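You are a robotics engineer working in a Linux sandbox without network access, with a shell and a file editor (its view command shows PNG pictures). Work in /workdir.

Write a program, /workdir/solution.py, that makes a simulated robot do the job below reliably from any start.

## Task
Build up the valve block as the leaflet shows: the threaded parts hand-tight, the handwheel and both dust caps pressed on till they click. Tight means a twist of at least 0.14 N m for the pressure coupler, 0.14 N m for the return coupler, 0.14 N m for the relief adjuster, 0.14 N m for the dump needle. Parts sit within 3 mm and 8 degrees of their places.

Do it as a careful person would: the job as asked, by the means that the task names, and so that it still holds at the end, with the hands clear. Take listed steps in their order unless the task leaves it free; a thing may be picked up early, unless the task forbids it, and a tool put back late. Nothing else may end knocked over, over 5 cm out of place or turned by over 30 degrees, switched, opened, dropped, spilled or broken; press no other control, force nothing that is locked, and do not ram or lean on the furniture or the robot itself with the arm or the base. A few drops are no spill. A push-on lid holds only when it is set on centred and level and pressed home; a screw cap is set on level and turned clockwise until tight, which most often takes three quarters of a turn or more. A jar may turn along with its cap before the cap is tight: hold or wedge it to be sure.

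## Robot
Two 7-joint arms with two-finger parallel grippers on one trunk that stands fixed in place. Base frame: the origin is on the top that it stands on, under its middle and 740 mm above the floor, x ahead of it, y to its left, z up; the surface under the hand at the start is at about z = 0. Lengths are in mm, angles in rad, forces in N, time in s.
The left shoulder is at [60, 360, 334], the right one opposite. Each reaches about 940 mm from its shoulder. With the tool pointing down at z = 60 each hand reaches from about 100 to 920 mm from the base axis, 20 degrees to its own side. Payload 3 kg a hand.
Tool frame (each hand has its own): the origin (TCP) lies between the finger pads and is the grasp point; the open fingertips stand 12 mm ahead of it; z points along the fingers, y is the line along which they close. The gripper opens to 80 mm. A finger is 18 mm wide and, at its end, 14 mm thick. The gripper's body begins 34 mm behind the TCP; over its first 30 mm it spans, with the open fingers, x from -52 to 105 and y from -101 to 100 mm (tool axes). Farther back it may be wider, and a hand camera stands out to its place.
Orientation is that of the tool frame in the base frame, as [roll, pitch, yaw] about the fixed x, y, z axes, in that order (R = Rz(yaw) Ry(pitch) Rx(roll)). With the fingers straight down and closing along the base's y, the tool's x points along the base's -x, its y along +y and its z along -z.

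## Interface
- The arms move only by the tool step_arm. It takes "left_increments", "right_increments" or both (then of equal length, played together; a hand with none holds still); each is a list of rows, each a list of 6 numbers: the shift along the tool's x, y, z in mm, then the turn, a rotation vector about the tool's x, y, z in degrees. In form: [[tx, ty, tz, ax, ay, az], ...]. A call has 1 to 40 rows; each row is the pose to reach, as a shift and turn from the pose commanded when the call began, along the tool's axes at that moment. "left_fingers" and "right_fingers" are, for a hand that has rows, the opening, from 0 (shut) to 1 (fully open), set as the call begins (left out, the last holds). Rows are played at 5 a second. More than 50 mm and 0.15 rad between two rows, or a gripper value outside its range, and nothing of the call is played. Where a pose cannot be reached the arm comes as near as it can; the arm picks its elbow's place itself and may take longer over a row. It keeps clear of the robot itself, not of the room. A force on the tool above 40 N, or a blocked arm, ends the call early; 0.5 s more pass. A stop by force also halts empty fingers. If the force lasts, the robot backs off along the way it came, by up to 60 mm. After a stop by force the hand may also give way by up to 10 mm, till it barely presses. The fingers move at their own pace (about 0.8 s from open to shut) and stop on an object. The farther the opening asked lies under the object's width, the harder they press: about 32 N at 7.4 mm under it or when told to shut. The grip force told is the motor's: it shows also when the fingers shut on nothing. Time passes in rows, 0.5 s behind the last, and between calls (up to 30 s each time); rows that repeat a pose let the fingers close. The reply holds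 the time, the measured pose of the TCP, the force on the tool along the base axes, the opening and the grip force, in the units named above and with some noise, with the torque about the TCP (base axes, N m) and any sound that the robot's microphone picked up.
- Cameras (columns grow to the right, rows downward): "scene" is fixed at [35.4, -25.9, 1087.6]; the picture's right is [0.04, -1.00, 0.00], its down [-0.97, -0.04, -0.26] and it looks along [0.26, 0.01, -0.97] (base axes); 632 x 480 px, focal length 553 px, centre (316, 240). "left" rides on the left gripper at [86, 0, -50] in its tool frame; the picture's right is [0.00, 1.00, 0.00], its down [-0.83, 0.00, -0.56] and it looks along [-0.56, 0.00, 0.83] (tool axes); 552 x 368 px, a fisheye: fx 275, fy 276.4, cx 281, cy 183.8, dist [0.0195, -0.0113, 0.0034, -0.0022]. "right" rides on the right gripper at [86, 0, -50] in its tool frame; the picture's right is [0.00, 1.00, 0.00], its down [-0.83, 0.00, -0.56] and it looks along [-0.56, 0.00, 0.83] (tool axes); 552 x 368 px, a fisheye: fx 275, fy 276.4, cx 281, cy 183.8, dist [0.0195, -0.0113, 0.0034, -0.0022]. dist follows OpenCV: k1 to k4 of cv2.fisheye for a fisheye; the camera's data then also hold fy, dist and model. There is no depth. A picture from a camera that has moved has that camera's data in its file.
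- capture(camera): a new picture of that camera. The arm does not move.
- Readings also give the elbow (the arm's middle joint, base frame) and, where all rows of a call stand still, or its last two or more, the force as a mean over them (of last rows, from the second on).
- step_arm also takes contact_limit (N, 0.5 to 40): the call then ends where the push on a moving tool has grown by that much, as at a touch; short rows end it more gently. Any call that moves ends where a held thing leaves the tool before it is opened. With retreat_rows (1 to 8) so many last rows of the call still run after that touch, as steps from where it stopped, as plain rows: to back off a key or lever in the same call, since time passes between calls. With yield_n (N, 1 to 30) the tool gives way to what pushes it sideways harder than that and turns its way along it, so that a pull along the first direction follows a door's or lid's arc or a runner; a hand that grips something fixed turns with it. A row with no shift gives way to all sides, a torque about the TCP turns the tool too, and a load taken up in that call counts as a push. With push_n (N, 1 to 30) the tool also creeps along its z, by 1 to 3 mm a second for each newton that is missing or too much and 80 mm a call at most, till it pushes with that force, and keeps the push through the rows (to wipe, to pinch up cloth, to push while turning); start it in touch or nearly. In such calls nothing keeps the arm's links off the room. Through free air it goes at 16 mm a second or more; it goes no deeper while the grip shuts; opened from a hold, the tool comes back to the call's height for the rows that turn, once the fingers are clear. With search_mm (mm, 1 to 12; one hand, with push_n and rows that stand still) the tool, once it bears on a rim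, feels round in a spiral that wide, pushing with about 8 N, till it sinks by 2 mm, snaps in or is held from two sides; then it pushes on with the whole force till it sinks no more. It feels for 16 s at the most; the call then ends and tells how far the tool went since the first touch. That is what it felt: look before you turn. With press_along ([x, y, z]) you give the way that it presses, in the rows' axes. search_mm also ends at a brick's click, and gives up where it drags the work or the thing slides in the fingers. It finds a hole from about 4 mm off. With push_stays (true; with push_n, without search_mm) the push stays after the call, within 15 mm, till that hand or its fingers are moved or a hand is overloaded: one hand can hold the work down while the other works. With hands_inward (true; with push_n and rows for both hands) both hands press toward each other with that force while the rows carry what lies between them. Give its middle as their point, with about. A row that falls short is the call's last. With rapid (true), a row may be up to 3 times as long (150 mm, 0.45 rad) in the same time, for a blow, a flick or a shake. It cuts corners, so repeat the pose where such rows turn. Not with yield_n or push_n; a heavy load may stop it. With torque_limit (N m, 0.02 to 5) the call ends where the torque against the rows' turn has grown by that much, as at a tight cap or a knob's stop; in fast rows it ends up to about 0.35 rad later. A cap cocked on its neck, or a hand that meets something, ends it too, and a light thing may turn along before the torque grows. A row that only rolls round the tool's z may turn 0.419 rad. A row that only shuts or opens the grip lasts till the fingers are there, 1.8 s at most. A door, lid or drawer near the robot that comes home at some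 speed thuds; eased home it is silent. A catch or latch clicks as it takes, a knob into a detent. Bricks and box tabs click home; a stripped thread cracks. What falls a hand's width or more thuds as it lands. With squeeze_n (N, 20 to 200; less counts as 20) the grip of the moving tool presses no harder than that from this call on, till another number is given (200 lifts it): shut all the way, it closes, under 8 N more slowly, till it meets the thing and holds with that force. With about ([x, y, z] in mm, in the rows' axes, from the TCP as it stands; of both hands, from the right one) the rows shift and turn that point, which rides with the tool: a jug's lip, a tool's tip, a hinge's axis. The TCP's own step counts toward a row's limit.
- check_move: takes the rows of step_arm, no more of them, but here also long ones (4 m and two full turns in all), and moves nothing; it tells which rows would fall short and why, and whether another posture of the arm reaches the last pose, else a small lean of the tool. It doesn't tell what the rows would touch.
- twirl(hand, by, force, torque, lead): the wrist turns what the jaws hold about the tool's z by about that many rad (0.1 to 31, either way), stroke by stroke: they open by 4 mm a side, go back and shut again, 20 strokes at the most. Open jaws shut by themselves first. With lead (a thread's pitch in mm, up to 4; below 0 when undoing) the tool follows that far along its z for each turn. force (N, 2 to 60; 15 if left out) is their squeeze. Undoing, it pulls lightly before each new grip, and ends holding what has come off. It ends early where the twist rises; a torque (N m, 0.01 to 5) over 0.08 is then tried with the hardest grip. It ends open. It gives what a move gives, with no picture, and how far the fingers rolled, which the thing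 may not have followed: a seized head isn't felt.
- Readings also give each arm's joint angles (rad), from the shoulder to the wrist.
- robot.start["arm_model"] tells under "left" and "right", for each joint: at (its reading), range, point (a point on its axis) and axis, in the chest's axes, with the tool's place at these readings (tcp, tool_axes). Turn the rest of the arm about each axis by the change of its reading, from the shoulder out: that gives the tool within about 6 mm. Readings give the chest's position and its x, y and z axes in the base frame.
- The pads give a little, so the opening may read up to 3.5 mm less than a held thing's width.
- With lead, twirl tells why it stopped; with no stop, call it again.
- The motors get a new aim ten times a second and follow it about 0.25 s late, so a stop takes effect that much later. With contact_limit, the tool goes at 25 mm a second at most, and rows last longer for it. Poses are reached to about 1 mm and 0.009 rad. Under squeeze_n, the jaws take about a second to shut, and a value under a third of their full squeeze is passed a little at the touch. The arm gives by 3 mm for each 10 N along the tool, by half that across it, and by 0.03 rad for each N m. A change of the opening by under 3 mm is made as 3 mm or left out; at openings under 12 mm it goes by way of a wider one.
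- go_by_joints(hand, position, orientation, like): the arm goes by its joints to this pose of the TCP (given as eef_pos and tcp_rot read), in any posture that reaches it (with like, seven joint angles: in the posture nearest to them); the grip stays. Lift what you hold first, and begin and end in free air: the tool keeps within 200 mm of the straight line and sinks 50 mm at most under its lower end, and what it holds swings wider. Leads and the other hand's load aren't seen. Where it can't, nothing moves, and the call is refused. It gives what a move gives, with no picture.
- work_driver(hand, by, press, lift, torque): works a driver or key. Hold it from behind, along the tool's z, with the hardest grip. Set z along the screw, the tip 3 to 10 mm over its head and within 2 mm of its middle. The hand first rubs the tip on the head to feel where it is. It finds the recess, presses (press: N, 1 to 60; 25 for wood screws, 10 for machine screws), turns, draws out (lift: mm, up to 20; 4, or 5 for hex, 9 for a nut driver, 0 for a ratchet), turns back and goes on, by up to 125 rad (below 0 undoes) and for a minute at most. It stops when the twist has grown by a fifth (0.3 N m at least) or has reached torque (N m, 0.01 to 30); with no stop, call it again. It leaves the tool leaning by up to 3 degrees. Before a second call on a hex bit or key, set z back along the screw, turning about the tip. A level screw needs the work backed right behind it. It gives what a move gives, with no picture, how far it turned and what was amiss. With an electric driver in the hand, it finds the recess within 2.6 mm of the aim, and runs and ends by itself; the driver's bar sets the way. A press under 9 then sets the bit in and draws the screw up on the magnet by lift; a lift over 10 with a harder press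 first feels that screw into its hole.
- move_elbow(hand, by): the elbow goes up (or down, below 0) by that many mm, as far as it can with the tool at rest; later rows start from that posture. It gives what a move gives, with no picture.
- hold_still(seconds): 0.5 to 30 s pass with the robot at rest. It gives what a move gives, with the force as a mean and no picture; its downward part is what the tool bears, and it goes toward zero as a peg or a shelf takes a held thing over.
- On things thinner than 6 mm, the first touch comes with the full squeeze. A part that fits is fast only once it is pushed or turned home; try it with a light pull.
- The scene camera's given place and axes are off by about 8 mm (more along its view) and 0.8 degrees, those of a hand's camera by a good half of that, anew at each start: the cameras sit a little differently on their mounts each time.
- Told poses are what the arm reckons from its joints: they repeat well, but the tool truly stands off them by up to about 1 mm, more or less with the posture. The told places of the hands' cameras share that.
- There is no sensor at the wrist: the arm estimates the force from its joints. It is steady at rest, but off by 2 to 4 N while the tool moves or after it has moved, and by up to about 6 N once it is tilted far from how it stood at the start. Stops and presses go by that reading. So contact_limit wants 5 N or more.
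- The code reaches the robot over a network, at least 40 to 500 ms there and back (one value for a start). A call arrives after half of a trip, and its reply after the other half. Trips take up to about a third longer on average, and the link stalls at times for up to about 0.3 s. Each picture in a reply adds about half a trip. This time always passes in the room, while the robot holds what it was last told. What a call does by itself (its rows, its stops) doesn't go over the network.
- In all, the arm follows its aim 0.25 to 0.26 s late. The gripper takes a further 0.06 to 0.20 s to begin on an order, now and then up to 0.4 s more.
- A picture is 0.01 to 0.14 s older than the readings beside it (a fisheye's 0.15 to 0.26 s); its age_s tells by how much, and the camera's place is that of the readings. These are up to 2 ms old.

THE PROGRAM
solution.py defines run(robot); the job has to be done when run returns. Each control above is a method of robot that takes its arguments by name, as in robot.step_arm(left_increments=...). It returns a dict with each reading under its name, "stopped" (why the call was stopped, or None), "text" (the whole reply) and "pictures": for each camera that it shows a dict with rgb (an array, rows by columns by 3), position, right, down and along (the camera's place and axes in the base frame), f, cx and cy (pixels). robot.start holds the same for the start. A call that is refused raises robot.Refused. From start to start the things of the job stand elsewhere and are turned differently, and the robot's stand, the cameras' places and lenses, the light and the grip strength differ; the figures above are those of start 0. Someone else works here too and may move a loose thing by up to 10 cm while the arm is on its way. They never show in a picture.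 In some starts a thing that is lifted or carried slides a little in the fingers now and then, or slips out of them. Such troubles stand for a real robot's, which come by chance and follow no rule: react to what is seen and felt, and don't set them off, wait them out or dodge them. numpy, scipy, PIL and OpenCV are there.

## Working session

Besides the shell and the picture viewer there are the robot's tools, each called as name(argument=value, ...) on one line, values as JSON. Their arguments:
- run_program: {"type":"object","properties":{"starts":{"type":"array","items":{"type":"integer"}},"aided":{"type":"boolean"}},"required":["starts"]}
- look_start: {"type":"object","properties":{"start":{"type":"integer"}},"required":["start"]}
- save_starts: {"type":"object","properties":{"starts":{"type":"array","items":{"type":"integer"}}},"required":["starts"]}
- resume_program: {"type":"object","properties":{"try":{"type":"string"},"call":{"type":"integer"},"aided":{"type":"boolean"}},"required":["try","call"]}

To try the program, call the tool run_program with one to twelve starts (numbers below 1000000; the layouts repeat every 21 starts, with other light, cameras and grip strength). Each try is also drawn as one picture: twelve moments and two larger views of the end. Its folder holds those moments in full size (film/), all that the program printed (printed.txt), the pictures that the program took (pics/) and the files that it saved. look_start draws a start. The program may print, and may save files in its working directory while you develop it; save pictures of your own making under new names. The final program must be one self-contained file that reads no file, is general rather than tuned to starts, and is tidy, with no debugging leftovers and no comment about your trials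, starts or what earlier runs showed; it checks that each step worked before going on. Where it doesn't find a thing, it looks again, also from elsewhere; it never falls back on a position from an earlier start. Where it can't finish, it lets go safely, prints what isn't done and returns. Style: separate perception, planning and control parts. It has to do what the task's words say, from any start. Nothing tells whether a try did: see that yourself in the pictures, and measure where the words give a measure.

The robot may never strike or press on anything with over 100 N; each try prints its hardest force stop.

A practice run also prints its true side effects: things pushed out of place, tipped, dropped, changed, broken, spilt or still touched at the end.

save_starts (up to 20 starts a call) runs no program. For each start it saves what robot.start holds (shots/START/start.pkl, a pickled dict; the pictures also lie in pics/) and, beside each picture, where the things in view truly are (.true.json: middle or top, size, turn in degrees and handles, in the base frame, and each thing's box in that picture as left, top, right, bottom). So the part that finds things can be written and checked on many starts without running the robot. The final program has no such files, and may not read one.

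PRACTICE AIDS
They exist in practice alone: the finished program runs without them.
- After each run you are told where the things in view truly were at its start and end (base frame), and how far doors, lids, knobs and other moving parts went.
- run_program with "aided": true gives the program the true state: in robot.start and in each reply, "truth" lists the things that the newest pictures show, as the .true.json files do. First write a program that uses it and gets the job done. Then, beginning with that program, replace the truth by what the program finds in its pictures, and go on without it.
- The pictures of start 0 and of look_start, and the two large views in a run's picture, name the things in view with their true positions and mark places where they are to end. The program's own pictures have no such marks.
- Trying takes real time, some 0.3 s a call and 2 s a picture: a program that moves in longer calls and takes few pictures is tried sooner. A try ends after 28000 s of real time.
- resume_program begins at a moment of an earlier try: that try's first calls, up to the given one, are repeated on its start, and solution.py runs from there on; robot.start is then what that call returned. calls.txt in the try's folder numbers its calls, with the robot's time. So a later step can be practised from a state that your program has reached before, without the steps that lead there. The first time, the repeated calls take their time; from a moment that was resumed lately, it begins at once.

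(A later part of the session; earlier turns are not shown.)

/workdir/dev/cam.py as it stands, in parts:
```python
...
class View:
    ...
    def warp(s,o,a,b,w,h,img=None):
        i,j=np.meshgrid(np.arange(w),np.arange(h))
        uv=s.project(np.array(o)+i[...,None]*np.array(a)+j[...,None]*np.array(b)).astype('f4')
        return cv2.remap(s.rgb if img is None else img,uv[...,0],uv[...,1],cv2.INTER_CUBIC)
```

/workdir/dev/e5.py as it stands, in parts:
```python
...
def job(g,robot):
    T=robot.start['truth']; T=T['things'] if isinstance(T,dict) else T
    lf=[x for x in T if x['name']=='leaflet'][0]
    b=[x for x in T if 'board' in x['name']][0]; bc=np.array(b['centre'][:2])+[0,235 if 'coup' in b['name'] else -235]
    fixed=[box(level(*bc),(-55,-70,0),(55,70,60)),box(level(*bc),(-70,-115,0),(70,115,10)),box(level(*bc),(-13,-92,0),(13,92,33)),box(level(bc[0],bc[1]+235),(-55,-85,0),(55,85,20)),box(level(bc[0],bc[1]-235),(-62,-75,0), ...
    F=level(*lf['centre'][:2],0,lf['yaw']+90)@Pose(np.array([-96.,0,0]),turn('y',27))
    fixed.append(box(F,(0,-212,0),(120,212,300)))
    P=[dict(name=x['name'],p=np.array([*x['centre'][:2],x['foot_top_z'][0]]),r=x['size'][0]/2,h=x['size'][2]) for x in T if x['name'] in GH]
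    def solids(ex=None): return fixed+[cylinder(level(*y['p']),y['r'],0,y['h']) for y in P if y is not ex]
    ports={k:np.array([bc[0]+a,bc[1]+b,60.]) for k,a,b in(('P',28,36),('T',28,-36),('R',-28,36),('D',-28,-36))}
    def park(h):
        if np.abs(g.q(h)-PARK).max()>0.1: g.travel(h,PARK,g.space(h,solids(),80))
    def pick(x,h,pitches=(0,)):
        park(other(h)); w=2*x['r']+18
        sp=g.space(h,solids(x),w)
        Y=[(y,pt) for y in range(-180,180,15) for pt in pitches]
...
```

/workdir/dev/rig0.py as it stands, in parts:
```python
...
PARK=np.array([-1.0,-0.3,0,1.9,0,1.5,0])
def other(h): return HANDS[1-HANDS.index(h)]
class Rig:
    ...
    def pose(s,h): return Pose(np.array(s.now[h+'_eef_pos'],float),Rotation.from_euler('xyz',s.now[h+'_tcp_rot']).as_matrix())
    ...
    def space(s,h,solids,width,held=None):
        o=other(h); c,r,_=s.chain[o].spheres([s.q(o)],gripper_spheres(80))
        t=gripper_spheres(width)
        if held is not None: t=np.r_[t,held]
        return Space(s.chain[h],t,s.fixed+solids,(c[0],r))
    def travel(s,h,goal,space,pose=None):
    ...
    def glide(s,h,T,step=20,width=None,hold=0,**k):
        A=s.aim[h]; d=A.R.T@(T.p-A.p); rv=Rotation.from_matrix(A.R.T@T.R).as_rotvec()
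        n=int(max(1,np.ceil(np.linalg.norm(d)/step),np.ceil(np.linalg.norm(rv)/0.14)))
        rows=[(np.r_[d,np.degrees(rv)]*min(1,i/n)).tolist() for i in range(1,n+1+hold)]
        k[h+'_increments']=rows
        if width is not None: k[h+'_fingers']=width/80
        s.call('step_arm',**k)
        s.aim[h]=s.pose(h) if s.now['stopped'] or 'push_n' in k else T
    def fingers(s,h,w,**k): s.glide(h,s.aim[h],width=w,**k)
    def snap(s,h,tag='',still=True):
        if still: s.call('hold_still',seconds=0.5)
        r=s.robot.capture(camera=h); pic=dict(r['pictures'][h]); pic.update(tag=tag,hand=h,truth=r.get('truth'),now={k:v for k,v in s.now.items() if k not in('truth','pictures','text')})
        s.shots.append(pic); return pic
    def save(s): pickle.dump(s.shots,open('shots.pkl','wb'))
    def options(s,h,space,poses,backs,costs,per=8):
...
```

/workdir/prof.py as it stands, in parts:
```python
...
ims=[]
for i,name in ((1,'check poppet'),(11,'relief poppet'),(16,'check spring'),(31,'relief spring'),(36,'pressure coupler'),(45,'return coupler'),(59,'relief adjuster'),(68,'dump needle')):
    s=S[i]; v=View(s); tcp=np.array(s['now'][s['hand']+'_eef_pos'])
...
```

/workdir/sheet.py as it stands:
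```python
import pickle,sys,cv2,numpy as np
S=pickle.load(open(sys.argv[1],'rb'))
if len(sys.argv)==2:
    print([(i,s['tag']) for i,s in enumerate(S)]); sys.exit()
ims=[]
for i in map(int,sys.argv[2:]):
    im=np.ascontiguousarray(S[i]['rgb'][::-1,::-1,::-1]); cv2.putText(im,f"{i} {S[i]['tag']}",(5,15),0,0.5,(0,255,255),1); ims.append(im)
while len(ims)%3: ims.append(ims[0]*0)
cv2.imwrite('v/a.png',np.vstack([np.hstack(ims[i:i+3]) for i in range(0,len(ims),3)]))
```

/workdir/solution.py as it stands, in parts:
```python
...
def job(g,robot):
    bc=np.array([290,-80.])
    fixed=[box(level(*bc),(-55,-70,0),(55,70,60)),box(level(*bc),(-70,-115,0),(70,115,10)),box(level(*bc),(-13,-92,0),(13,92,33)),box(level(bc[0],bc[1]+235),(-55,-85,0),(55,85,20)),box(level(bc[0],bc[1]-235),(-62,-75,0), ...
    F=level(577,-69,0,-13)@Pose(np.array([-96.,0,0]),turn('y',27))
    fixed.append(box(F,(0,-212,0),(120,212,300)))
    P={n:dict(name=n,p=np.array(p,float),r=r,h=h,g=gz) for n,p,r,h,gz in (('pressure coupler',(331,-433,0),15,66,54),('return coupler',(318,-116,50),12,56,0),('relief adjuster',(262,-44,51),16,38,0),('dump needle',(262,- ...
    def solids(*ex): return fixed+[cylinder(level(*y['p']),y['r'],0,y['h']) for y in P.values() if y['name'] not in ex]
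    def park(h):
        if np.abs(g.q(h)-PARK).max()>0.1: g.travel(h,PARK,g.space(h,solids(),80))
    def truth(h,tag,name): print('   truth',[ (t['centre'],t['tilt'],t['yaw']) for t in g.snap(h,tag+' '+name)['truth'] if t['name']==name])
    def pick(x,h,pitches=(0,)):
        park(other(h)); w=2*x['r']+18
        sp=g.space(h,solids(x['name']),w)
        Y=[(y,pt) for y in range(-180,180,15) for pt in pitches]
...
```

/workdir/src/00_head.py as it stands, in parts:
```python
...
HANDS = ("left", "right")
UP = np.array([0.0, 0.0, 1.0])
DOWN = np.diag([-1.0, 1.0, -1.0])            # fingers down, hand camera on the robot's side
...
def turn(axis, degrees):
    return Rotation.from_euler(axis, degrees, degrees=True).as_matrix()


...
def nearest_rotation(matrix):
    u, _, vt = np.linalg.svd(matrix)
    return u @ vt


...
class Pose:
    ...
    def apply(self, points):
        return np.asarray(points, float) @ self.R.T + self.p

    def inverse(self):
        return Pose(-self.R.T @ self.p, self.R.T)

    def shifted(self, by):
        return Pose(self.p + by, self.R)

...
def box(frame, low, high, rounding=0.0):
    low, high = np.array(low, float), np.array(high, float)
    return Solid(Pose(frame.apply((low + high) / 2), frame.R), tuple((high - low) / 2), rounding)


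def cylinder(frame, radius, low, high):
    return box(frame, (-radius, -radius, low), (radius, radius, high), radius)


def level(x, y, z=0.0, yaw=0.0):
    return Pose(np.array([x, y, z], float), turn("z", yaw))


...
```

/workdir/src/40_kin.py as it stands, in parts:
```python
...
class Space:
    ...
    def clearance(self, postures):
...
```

```bash
cd /workdir && cut -c1-300 runs/012_start0/printed.txt | head -n -1; python sheet.py runs/012_start0/shots.pkl
```

```text
 765.5 needle right [ 261.9 -115.4   89.9] off [-0.1  0.6 -0.1] F [-1.2, 0.6, -0.3] M [-0.11, 0.08, -0.04] w 26.1 0.0 {}
 775.0 twirl right [ 261.8 -116.5   90.1] off [-0.2 -0.5  0.1] F [1.0, 0.9, -1.3] M [-0.13, 0.24, -0.28] w 25.3 0.0 {'fingers rolled': 1.292, 'strokes': 2}
[-3.14, -0.002, 2.459]
   truth [([262.0, -116.0, 70.0], 0, 150.0)]
 786.8 twirl right [ 261.9 -116.7   89.5] off [-0.1 -0.7 -0.6] F [0.4, 1.4, -2.2] M [-0.29, 0.05, 0.15] w 25.3 0.1 {'fingers rolled': 1.292, 'strokes': 2}
[3.14, 0.004, 2.445]
   truth [([262.0, -116.0, 70.0], 0, 150.0)]
 798.9 twirl right [ 261.7 -116.4   89.5] off [-0.3 -0.4  0. ] F [0.7, 0.2, -2.4] M [0.01, 0.39, -0.06] w 25.3 0.0 {'fingers rolled': 1.292, 'strokes': 2}
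[-3.14, -0.002, 2.456]
   truth [([262.0, -116.0, 70.0], 0, 150.0)]
 811.6 twirl right [ 261.7 -116.4   89.3] off [-0.3 -0.4 -0.2] F [1.0, 1.7, -2.6] M [-0.23, 0.1, -0.04] w 25.3 0.0 {'fingers rolled': 1.292, 'strokes': 2}
[-3.14, 0.0, 2.454]
   truth [([262.0, -116.0, 70.0], 0, 150.0)]
   truth [([262.0, -116.0, 70.0], 0, 150.0)]
pick pressure coupler (-90, 0) [-1.34 -0.9   1.5   2.97  1.37  0.93  0.45] [-1.55 -0.93  1.82  2.91  1.64  0.89  0.31]
 832.3 shut right [ 331.1 -433.3   54. ] off [ 0.1 -0.3  0. ] F [0.8, -0.1, -0.8] M [0.06, 0.16, 0.12] w 29.1 32.2 {}
 833.9 lifted right [ 330.4 -433.3  108.8] off [-0.6 -0.3 -0.2] F [0.8, 0.3, -4.0] M [-0.15, 0.1, 0.16] w 29.1 31.8 {}
posture differs [-0.55 -0.81  1.54  2.61  1.1   0.95 -0.39] [-0.61 -0.76  1.52  2.63  1.06  0.9  -0.3 ] stopped (right hand): the held thing left the tool; the commanded pose is now the measured one
 840.6 over right [343.3 -74.4 129. ] off [ 25.3 -30.4   1. ] F [-0.7, 0.4, -2.0] M [-0.04, -0.06, -0.15] w 0.0 25.3 {}
 843.9 in right [343.4 -74.5  89.6] off [ 25.4 -30.5   0.6] F [0.7, 0.6, -2.0] M [-0.07, 0.07, 0.04] w 0.0 25.3 {}
 847.1 twirl 1.6 right [343.4 -74.4  89.7] off [ 25.4 -30.4   0.7] F [0.9, 0.6, -1.9] M [-0.08, 0.08, 0.03] w 0.0 25.1 {'stopped': 'the jaws are shut, and hold nothing', 'fingers rolled': 0.0, 'strokes': 0}
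[3.14, 0.007, -2.786]
   truth [([411.0, -107.0, 15.0], 90, -89.0)]
 851.2 twirl 2 right [318.2 -44.7  89.9] off [ 0.2 -0.7  0.2] F [0.2, 1.7, -1.2] M [-0.26, 0.08, 0.02] w 0.0 25.2 {'stopped': 'the jaws are shut, and hold nothing', 'fingers rolled': 0.0, 'strokes': 0}
[3.137, 0.0, -2.618]
   truth [([411.0, -107.0, 15.0], 90, -89.0)]
 855.2 twirl 2.5 right [317.9 -43.1  89.9] off [-0.1  0.9  0. ] F [0.1, 0.6, -2.4] M [-0.13, 0.11, 0.08] w 0.0 24.3 {'stopped': 'the jaws are shut, and hold nothing', 'fingers rolled': 0.0, 'strokes': 0}
[-3.14, -0.003, -2.618]
   truth [([411.0, -107.0, 15.0], 90, -89.0)]
 859.2 twirl 3 right [318.2 -44.1  90. ] off [ 0.2 -0.1  0.1] F [0.7, -1.2, -2.3] M [0.01, 0.21, 0.06] w 0.0 25.1 {'stopped': 'the jaws are shut, and hold nothing', 'fingers rolled': 0.0, 'strokes': 0}
[-3.142, 0.005, -2.62]
   truth [([411.0, -107.0, 15.0], 90, -89.0)]
 863.2 twirl 3 right [318.2 -44.1  90. ] off [ 0.2 -0.1  0. ] F [0.7, -1.0, -2.2] M [0.0, 0.21, 0.05] w 0.0 24.7 {'stopped': 'the jaws are shut, and hold nothing', 'fingers rolled': 0.0, 'strokes': 0}
[-3.142, 0.005, -2.62]
   truth [([411.0, -107.0, 15.0], 90, -89.0)]
 867.1 twirl 3 right [317.  -44.3  90. ] off [-1.  -0.3  0. ] F [1.1, 0.7, -1.5] M [-0.17, 0.22, 0.06] w 0.0 24.1 {'stopped': 'the jaws are shut, and hold nothing', 'fingers rolled': 0.0, 'strokes': 0}
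[-3.138, -0.007, -2.619]
   truth [([411.0, -107.0, 15.0], 90, -89.0)]
 871.1 twirl 3 right [318.1 -44.   89.9] off [ 0.1  0.  -0.1] F [-1.0, 0.3, -1.1] M [-0.16, 0.08, 0.03] w 0.0 25.5 {'stopped': 'the jaws are shut, and hold nothing', 'fingers rolled': 0.0, 'strokes': 0}
[3.136, -0.004, -2.611]
   truth [([411.0, -107.0, 15.0], 90, -89.0)]
 875.1 twirl 3 right [318.  -44.   89.9] off [0. 0. 0.] F [-0.2, 0.1, -2.4] M [-0.12, 0.18, 0.03] w 0.0 25.2 {'stopped': 'the jaws are shut, and hold nothing', 'fingers rolled': 0.0, 'strokes': 0}
[-3.141, 0.005, -2.62]
   truth [([411.0, -107.0, 15.0], 90, -89.0)]
 879.1 twirl 3 right [318.  -44.   89.9] off [0. 0. 0.] F [-0.2, -0.1, -2.3] M [-0.09, 0.18, 0.03] w 0.0 25.5 {'stopped': 'the jaws are shut, and hold nothing', 'fingers rolled': 0.0, 'strokes': 0}
[-3.141, 0.005, -2.62]
   truth [([411.0, -107.0, 15.0], 90, -89.0)]
 883.0 twirl 3 right [318.2 -43.9  89.8] off [ 0.2  0.1 -0.1] F [0.3, 1.0, -2.0] M [-0.23, 0.21, 0.07] w 0.0 24.9 {'stopped': 'the jaws are shut, and hold nothing', 'fingers rolled': 0.0, 'strokes': 0}
[-3.138, -0.007, -2.62]
   truth [([411.0, -107.0, 15.0], 90, -89.0)]
 887.0 twirl 3 right [318.1 -44.1  89.8] off [ 0.1 -0.1  0. ] F [0.8, 1.2, -3.1] M [-0.24, 0.27, 0.09] w 0.0 25.4 {'stopped': 'the jaws are shut, and hold nothing', 'fingers rolled': 0.0, 'strokes': 0}
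[-3.141, 0.005, -2.62]
   truth [([411.0, -107.0, 15.0], 90, -89.0)]
 891.0 twirl 3 right [318.2 -44.1  89.8] off [ 0.2 -0.1  0. ] F [1.1, -0.4, -2.1] M [-0.12, 0.33, 0.06] w 0.0 25.3 {'stopped': 'the jaws are shut, and hold nothing', 'fingers rolled': 0.0, 'strokes': 0}
[3.136, -0.004, -2.611]
   truth [([411.0, -107.0, 15.0], 90, -89.0)]
   truth [([411.0, -107.0, 15.0], 90, -89.0)]
pick dump handwheel (-15, 30) [-0.67  0.12  0.86  2.85 -0.17  0.75  0.1 ] [-0.53  0.31  0.61  2.87 -0.47  0.59  0.31]
 911.5 shut left [269.7 310.6  15.5] off [0. 0. 0.] F [0.6, 0.6, 0.9] M [0.11, 0.23, -0.16] w 38.5 32.2 {}
 913.1 lifted left [295.7 303.8  62.2] off [ 0.14 -0.08 -0.43] F [-0.5, -0.1, -0.7] M [0.26, 0.12, -0.16] w 38.5 32.0 {}
 921.3 over left [ 262.5 -116.3  127.3] off [ 0.5 -0.3  0.3] F [0.1, 0.6, 0.4] M [0.08, 0.11, -0.14] w 38.5 31.9 {}
 924.0 touch left [ 262.3 -116.1  103.1] off [0. 0. 0.] F [1.3, 0.4, 0.9] M [0.14, 0.22, -0.15] w 38.5 31.6 {'stopped': "stopped in row 10 (left hand): the force on the tool changed by as much as was asked; the commanded pose now lies on the row's line, as far along as the tool got"}
   truth [([262.0, -116.0, 96.0], 0, -106.0)]
 927.7 push 10 left [ 262.7 -116.5  103. ] off [0. 0. 0.] F [1.2, 0.2, 8.6] M [0.15, 0.17, -0.13] w 38.5 31.4 {}
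 930.2 push 16 left [ 263.  -116.7  102.9] off [0. 0. 0.] F [0.2, 2.2, 14.8] M [0.15, 0.21, -0.14] w 38.5 32.2 {}
 932.8 push 22 left [ 262.8 -116.4  101.7] off [0. 0. 0.] F [-1.3, 6.7, 21.2] M [0.27, 0.2, -0.06] w 38.7 31.7 {'heard': 'snap'}
 935.4 push 28 left [ 262.9 -116.4  101.5] off [0. 0. 0.] F [-2.3, 8.4, 27.8] M [0.26, 0.19, -0.13] w 38.5 32.5 {}
   truth [([262.0, -116.0, 95.0], 0, -106.0)]
pick pressure dust cap (15, 30) [-0.57 -0.69  1.68  2.95  1.16  1.17 -0.36] [-0.71 -0.75  2.    2.94  1.43  1.13 -0.46]
 956.1 shut right [ 145.6 -212.5   15.1] off [-0.4  0.1 -1. ] F [0.4, -0.7, -0.4] M [-0.24, 0.3, -0.17] w 29.2 32.6 {}
 957.7 lifted right [ 172.2 -206.    61.6] off [-0.36 -0.12 -1.03] F [-0.1, -1.3, -2.5] M [-0.01, 0.24, -0.02] w 29.2 32.2 {}
 965.8 over right [318.  -43.7 145. ] off [0.  0.3 0. ] F [-0.2, 1.8, -0.8] M [-0.11, 0.15, 0.01] w 29.2 32.3 {}
 969.1 touch right [318.1 -43.8 105.6] off [ 0.1  0.2 -0.4] F [-0.3, -1.1, -1.2] M [0.06, 0.12, -0.2] w 29.2 32.0 {}
   truth [([318.0, -44.0, 100.0], 0, 107.0)]
 972.8 push 10 right [318.9 -43.9  80.7] off [0. 0. 0.] F [-1.5, -0.9, 11.5] M [-0.12, 0.2, -0.1] w 29.2 31.7 {}
 975.3 push 16 right [319.2 -43.6  80.6] off [0. 0. 0.] F [-0.7, -1.6, 15.4] M [-0.13, 0.26, -0.07] w 29.2 31.7 {}
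 977.9 push 22 right [319.4 -43.5  80.4] off [0. 0. 0.] F [-1.5, -2.5, 21.8] M [-0.18, 0.28, -0.06] w 29.2 31.9 {}
 980.4 push 28 right [320.1 -43.4  80. ] off [0. 0. 0.] F [-3.4, -1.5, 27.5] M [-0.12, 0.09, -0.08] w 29.2 32.1 {}
   truth [([320.0, -43.0, 75.0], 0, 107.0)]
pick return dust cap (-30, 0) [-1.26 -0.61  1.86  2.73  1.25  0.61 -0.  ] [-1.46 -0.75  2.12  2.64  1.51  0.62 -0.17]
 995.2 shut right [ 400.3 -244.    18.9] off [ 0.3  0.  -0.1] F [0.5, -0.2, 0.5] M [-0.11, 0.1, 0.13] w 24.1 32.7 {}
 996.8 lifted right [ 399.5 -244.    73.4] off [-0.5  0.  -0.6] F [0.5, 0.4, -2.2] M [-0.03, 0.24, 0.04] w 24.1 31.4 {}
1002.7 over right [ 318.3 -116.   139.2] off [0.3 0.  0.2] F [0.4, 1.3, -1.0] M [-0.17, 0.25, -0.03] w 24.1 32.0 {}
1005.7 touch right [ 317.8 -116.1  107.3] off [0. 0. 0.] F [-1.1, -0.1, -4.5] M [-0.09, 0.25, 0.03] w 24.1 31.8 {'stopped': "stopped in row 12 (right hand): the force on the tool changed by as much as was asked; the commanded pose now lies on the row's line, as far along as the tool got", 'heard': '
   truth [([318.0, -116.0, 100.0], 0, -125.0)]
1009.5 push 10 right [ 317.9 -116.1  107.1] off [0. 0. 0.] F [-5.6, -2.9, 10.8] M [-0.02, 0.24, 0.05] w 24.1 32.2 {}
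1012.0 push 16 right [ 317.9 -116.1  107. ] off [0. 0. 0.] F [-6.6, -3.3, 14.8] M [-0.03, 0.29, -0.03] w 24.1 31.9 {}
1014.6 push 22 right [ 318.  -116.1  106.8] off [0. 0. 0.] F [-9.4, -5.1, 23.3] M [-0.1, 0.28, 0.04] w 24.1 31.9 {}
1017.1 push 28 right [ 318.4 -116.1  106.3] off [0. 0. 0.] F [-10.6, -5.9, 27.0] M [-0.14, 0.25, 0.04] w 24.1 31.7 {}
   truth [([318.0, -116.0, 100.0], 0, -126.0)]
[(0, 'needle'), (1, 'tw dump needle'), (2, 'tw dump needle'), (3, 'tw dump needle'), (4, 'tw dump needle'), (5, 'left dump needle'), (6, 'pre pressure coupler'), (7, 'at pressure coupler'), (8, 'held pressure coupler'), (9, 'over pressure coupler'), (10, 'in'), (11, 'tw pressure coupler'), (12, 'tw pressure coupler'), (13, 'tw pressure coupler'), (14, 'tw pressure coupler'), (15, 'tw pressure coupler'), (16, 'tw pressure coupler'), (17, 'tw pressure coupler'), (18, 'tw pressure coupler'), (19, 'tw pressure coupler'), (20, 'tw pressure coupler'), (21, 'tw pressure coupler'), (22, 'tw pressure coupler'), (23, 'left pressure coupler'), (24, 'pre dump handwheel'), (25, 'at dump handwheel'), (26, 'held dump handwheel'), (27, 'over dump handwheel'), (28, 'touch dump handwheel'), (29, 'left dump handwheel'), (30, 'pre pressure dust cap'), (31, 'at pressure dust cap'), (32, 'held pressure dust cap'), (33, 'over pressure dust cap'), (34, 'touch pressure dust cap'), (35, 'left pressure dust cap'), (36, 'pre return dust cap'), (37, 'at return dust cap'), (38, 'held return dust cap'), (39, 'over return dust cap'), (40, 'touch return dust cap'), (41, 'left return dust cap'), (42, 'end')]
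```

```bash
cd /workdir && python sheet.py runs/012_start0/shots.pkl 8 24 25 26 27 31 37 39 42 && cp v/a.png v/b.png && python sheet.py runs/011_start0/shots.pkl 3 4 9 10 14 20 25 26 34
```

```text
(no output)
```

View /workdir/v/a.png

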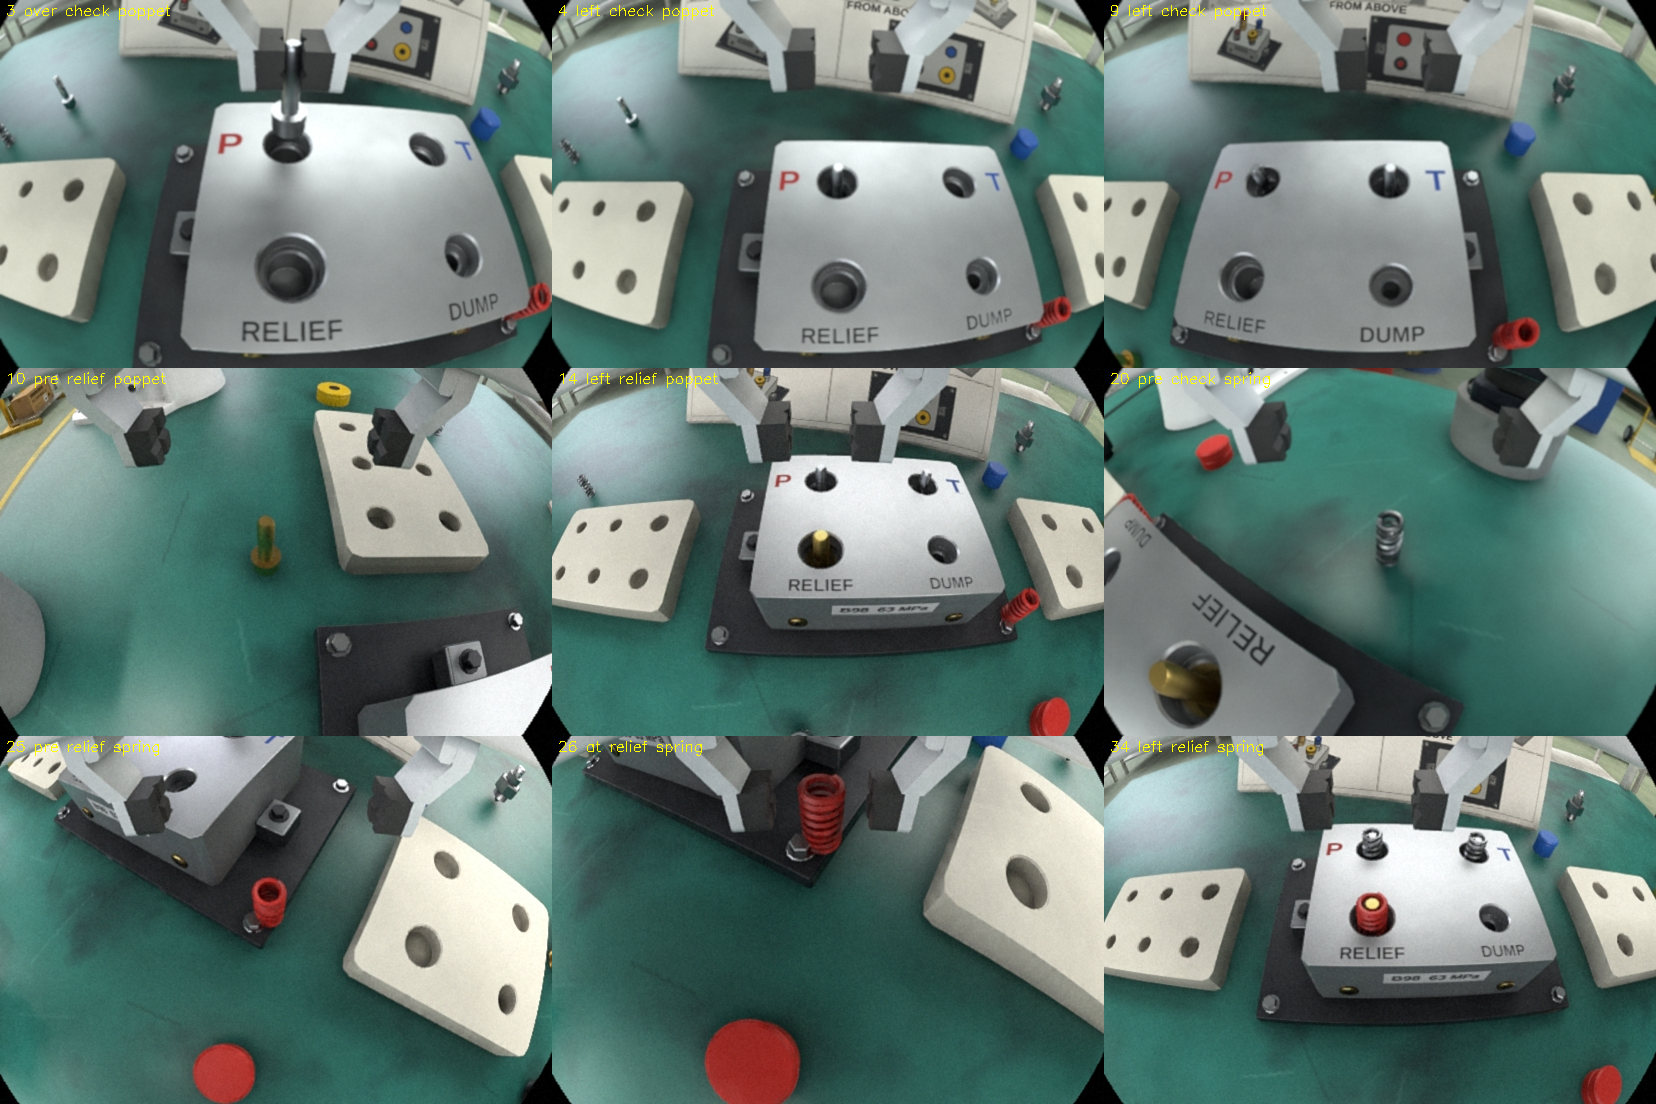

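View /workdir/v/b.png

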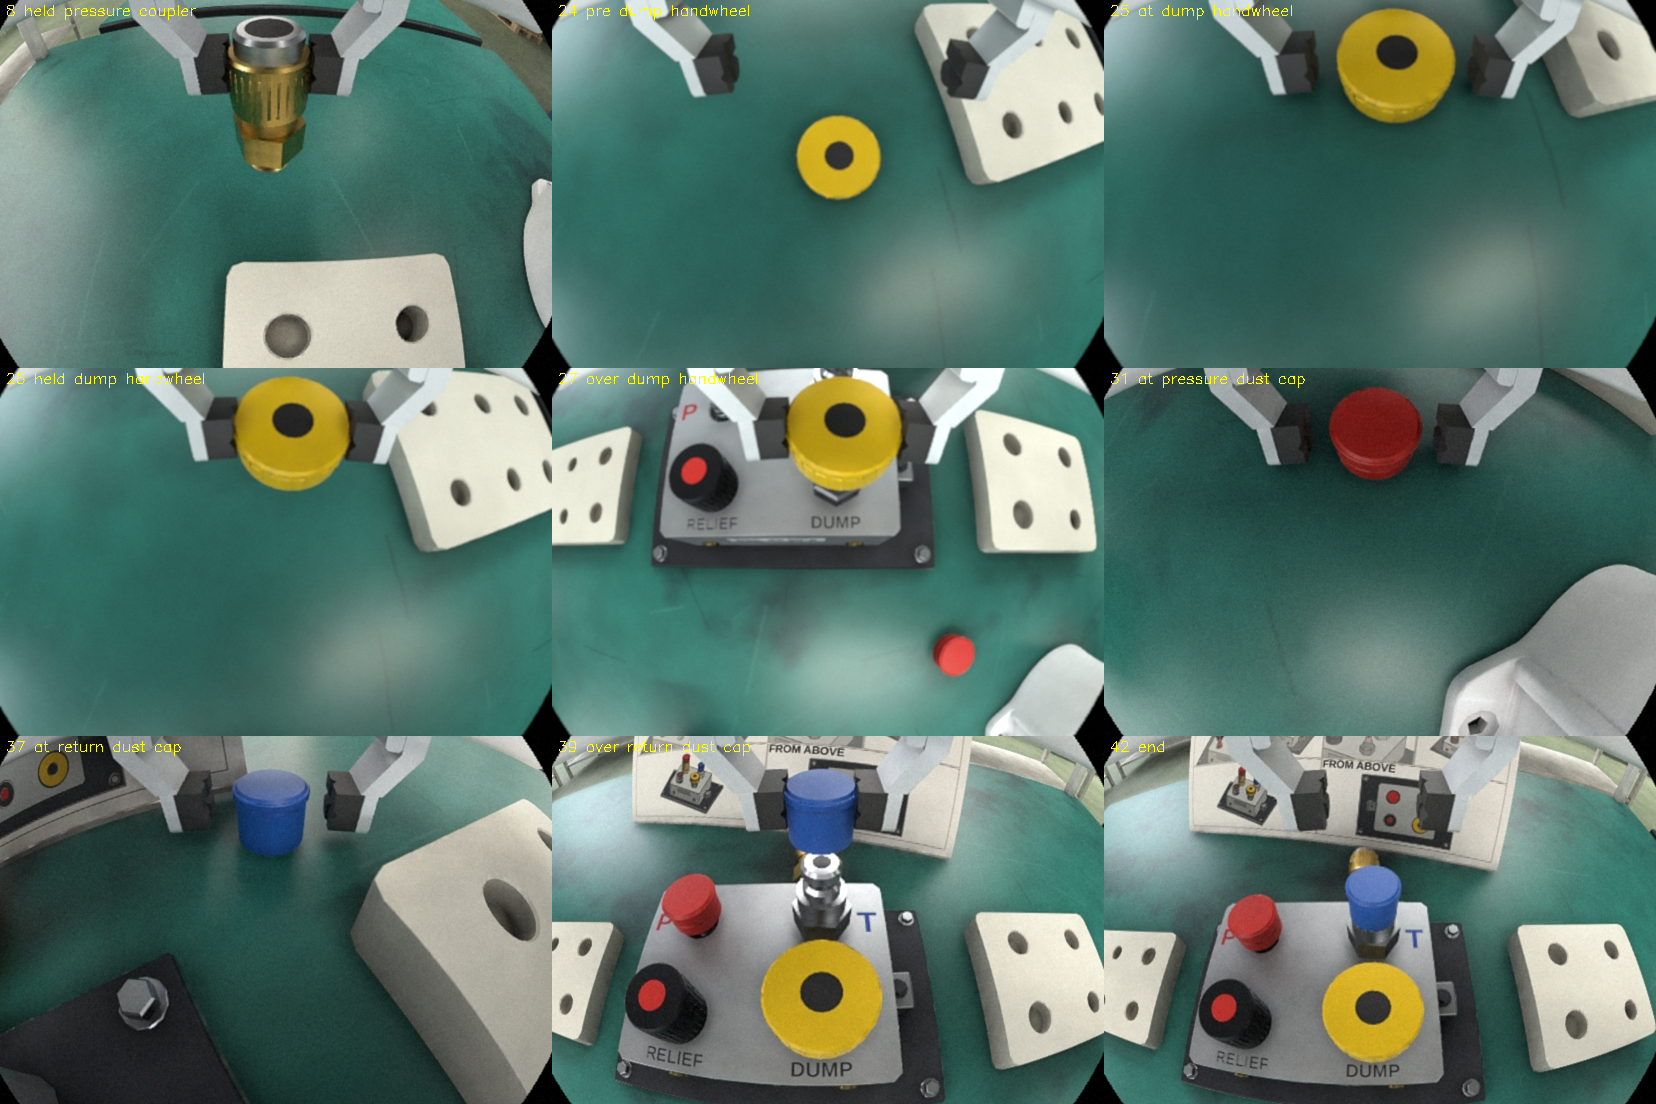

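```bash
cd /workdir && cat > g1.py <<'E'
import pickle,sys,cv2,numpy as np
sys.path.insert(0,'dev'); from cam import *
from scipy.optimize import least_squares
np.set_printoptions(precision=2,suppress=True,linewidth=200)
S=pickle.load(open('runs/011_start0/shots.pkl','rb'))
S4=pickle.load(open('runs/004_start0/shots.pkl','rb'))
if __name__=='__main__':
    print(type(S4),len(S4),[ (i,np.round(s['position']),np.round(s['along'],2)) for i,s in enumerate(S4)] if isinstance(S4[0],dict) and 'position' in S4[0] else S4[0].keys())
    v=View(S[14]); k=4
    a=v.warp([290+90,-80+130,60],[0,-1/k,0],[-1/k,0,0],260*k,180*k)
    v=View(S[10]); b=v.warp([290+90,155+130,20],[0,-1/k,0],[-1/k,0,0],260*k,180*k)
    cv2.imwrite('v/a.png',np.vstack([a,b])[...,::-1])
E
python g1.py
```

```text
<class 'list'> 14 [(0, array([281., -69., 211.]), array([ 0.86, -0.  , -0.51])), (1, array([342.,  53., 210.]), array([ 0.84, -0.19, -0.51])), (2, array([ 304., -117.,  210.]), array([ 0.84, -0.19, -0.51])), (3, array([314.,  32., 140.]), array([ 0.84, -0.19, -0.51])), (4, array([ 282., -118.,  139.]), array([ 0.84, -0.19, -0.51])), (5, array([215., -80., 181.]), array([ 0.57,  0.  , -0.82])), (6, array([204., -80., 141.]), array([ 0.56, -0.  , -0.83])), (7, array([281., -80., 207.]), array([ 0.07,  0.  , -1.  ])), (8, array([243., -81., 301.]), array([ 0.56,  0.01, -0.83])), (9, array([ 247., -459.,  302.]), array([ 0.56,  0.  , -0.83])), (10, array([ 234., -462.,  152.]), array([ 0.56, -0.01, -0.83])), (11, array([ 374., -334.,  151.]), array([ 0.56, -0.01, -0.83])), (12, array([312., 260., 130.]), array([ 0.56,  0.  , -0.83])), (13, array([  35.,  -26., 1088.]), array([ 0.26,  0.01, -0.97]))]
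```

```bash
cd /workdir && cat > dev/e9.py <<'E'
GH={'check poppet':36,'relief poppet':36,'check spring':26,'relief spring':26,'pressure coupler':46,'return coupler':39,'relief adjuster':31,'dump needle':36,'pressure dust cap':15,'return dust cap':17,'dump handwheel':15}
CAM=Pose(np.array([85.7,0,-51]),nearest_rotation(np.array([[0,1,0],[-.83,0,-.56],[-.56,0,.83]]).T))
def run(robot):
    g=Rig(robot)
    try: job(g,robot)
    finally: g.save()
def job(g,robot):
    L=pickle.load(open('/workdir/layouts.pkl','rb'))
    t0=robot.start['truth'][0]
    T=[T for T in L.values() if any(x['name']==t0['name'] and np.abs(np.subtract(x['centre'],t0['centre'])).max()<2 for x in T)][0]
    lf=[x for x in T if x['name']=='leaflet'][0]
    b=[x for x in T if 'board' in x['name']][0]; bc=np.array(b['centre'][:2])+[0,235 if 'coup' in b['name'] else -235]
    fixed=[box(level(*bc),(-55,-70,0),(55,70,60)),box(level(*bc),(-70,-115,0),(70,115,10)),box(level(*bc),(-13,-92,0),(13,92,33)),box(level(bc[0],bc[1]+235),(-55,-85,0),(55,85,20)),box(level(bc[0],bc[1]-235),(-62,-75,0),(62,75,24))]
    F=level(*lf['centre'][:2],0,lf['yaw']+90)@Pose(np.array([-96.,0,0]),turn('y',27))
    fixed.append(box(F,(0,-212,0),(120,212,300)))
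    P=[]
    for x in T:
        if x['name'] in GH and not any(np.linalg.norm(y['p'][:2]-x['centre'][:2])<5 for y in P): P.append(dict(name=x['name'],p=np.array([*x['centre'][:2],max(0,x['foot_top_z'][0])]),r=x['size'][0]/2,h=x['size'][2],tilt=x['tilt']))
    def solids(ex=None): return fixed+[cylinder(level(*y['p']),y['r']+(25 if y['tilt'] else 0),0,y['h']) for y in P if y is not ex]
    def park(h):
        if np.abs(g.q(h)-PARK).max()>0.1: g.travel(h,PARK,g.space(h,solids(),80))
    def look(h,at,dist,elev,azs,tag):
        sp=g.space(h,solids(),80)
        Rs=[turn('z',a)@turn('y',elev-56)@DOWN for a in azs]
        poses=[Pose(np.array(at)-dist*(R@CAM.R)[:,2]-R@CAM.p,R) for R in Rs]
        o=[o for o in g.options(h,sp,poses,[60*UP]*len(poses),[0]*len(poses)) if abs(o[4][4])<1.9 and sp.clearance(o[4][None])[0]>4]
        if not o: return False
        _,_,i,q2,q=o[0]
        try:
            if elev<30: g.travel(h,q2,sp,poses[i].shifted(60*UP)); g.glide(h,poses[i],12)
            else: g.travel(h,q,sp,poses[i])
        except Trouble: return False
        g.snap(h,tag)
        if elev<30: g.glide(h,poses[i].shifted(60*UP),20)
        return True
    mine=lambda h,p: (p[1]>0)==(h=='left')
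    for h in HANDS:
        park(other(h)); B=np.array([*bc,60.])
        for dist,el,az in ((170,90,0),(170,85,80),(170,85,-80),(140,56,0),(150,40,50),(150,40,-50),(260,75,20)): look(h,B,dist,el,[az,az+10,az-10,az+20,az-20],'block')
        for s in (1,-1):
            look(h,B+[0,235*s,-40],160,88,range(-60,61,20),'board'); look(h,B+[0,95*s,-40],130,70,[-90*s-20,-90*s,-90*s+20,-45*s],'clamp')
        s=1 if h=='left' else -1
        look(h,[lf['centre'][0],lf['centre'][1]+s*170,80],330,40,[-s*a for a in (50,40,60,30)],'leaflet')
        look(h,[*lf['centre'][:2],100],420,70,range(-40,41,20),'leaflet')
        look(h,[30,0,70],250,35,[-s*a for a in (90,105,120,135)],'mast'); look(h,[60,-s*360,40],420,60,[-s*a for a in (90,105,120,135,150)],'foot')
        for x in P:
            if mine(h,x['p']):
                if not look(h,x['p']+UP*x['h']/2,85,12,range(-180,180,15),'side '+x['name']): look(h,x['p']+UP*x['h']/2,90,25,range(-180,180,15),'side '+x['name'])
        for x in P:
            if not mine(h,x['p']) or x['tilt']: continue
            w=2*x['r']+18; sp=g.space(h,solids(x),w); Y=list(range(-180,180,15))
            poses=[Pose(x['p']+UP*GH[x['name']],turn('z',y)@DOWN) for y in Y]
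            o=[o for o in g.options(h,sp,poses,[55*UP]*len(Y),[0]*len(Y)) if abs(o[4][4])<1.9]
            if not o: continue
            _,_,i,q2,q=o[0]; G=poses[i]
            try: g.travel(h,q2,g.space(h,solids(),80),G.shifted(55*UP))
            except Trouble: continue
            pic=g.snap(h,'pre '+x['name'])
            if not any(t['name']==x['name'] and np.linalg.norm(x['p'][:2]-t['centre'][:2])<3 for t in pic['truth']): print('moved',x,[t for t in pic['truth'] if t['name']==x['name']]); continue
            g.fingers(h,w); g.glide(h,G,12); g.fingers(h,0,hold=3)
            def rel(tag):
                pic=g.snap(h,tag+' '+x['name']); Tl=g.pose(h); t=min([t for t in pic['truth'] if t['name']==x['name']] or [None],key=lambda t:t and np.linalg.norm(Tl.p-t['centre']))
                return tag,g.now[h+'_width'],t and (Tl.inverse().apply(t['centre']).round(0).tolist(),t['tilt'])
            out=[rel('shut')]
            for k,d in enumerate(([0,0,60],[0,0,130],[0,0,75],[0,0,130],[0,0,20])):
                g.glide(h,Pose(G.p+d,G.R),12 if k in(0,4) else 25)
                if g.now['stopped']: out.append((g.now['stopped'],g.pose(h).p-G.p))
                if k in (1,4) or g.now['stopped']: out.append(rel(str(k)))
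                if g.now[h+'_width']<2: break
            print(g.now['clock'],x['name'],out)
            if g.now[h+'_width']>2: g.glide(h,G,4,contact_limit=5)
            g.fingers(h,w,hold=2); g.glide(h,G.shifted(75*UP),15,width=w); g.fingers(h,80)
E
cat src/00_head.py src/40_kin.py dev/rig0.py dev/e9.py > solution.py
```

```text
(no output)
```

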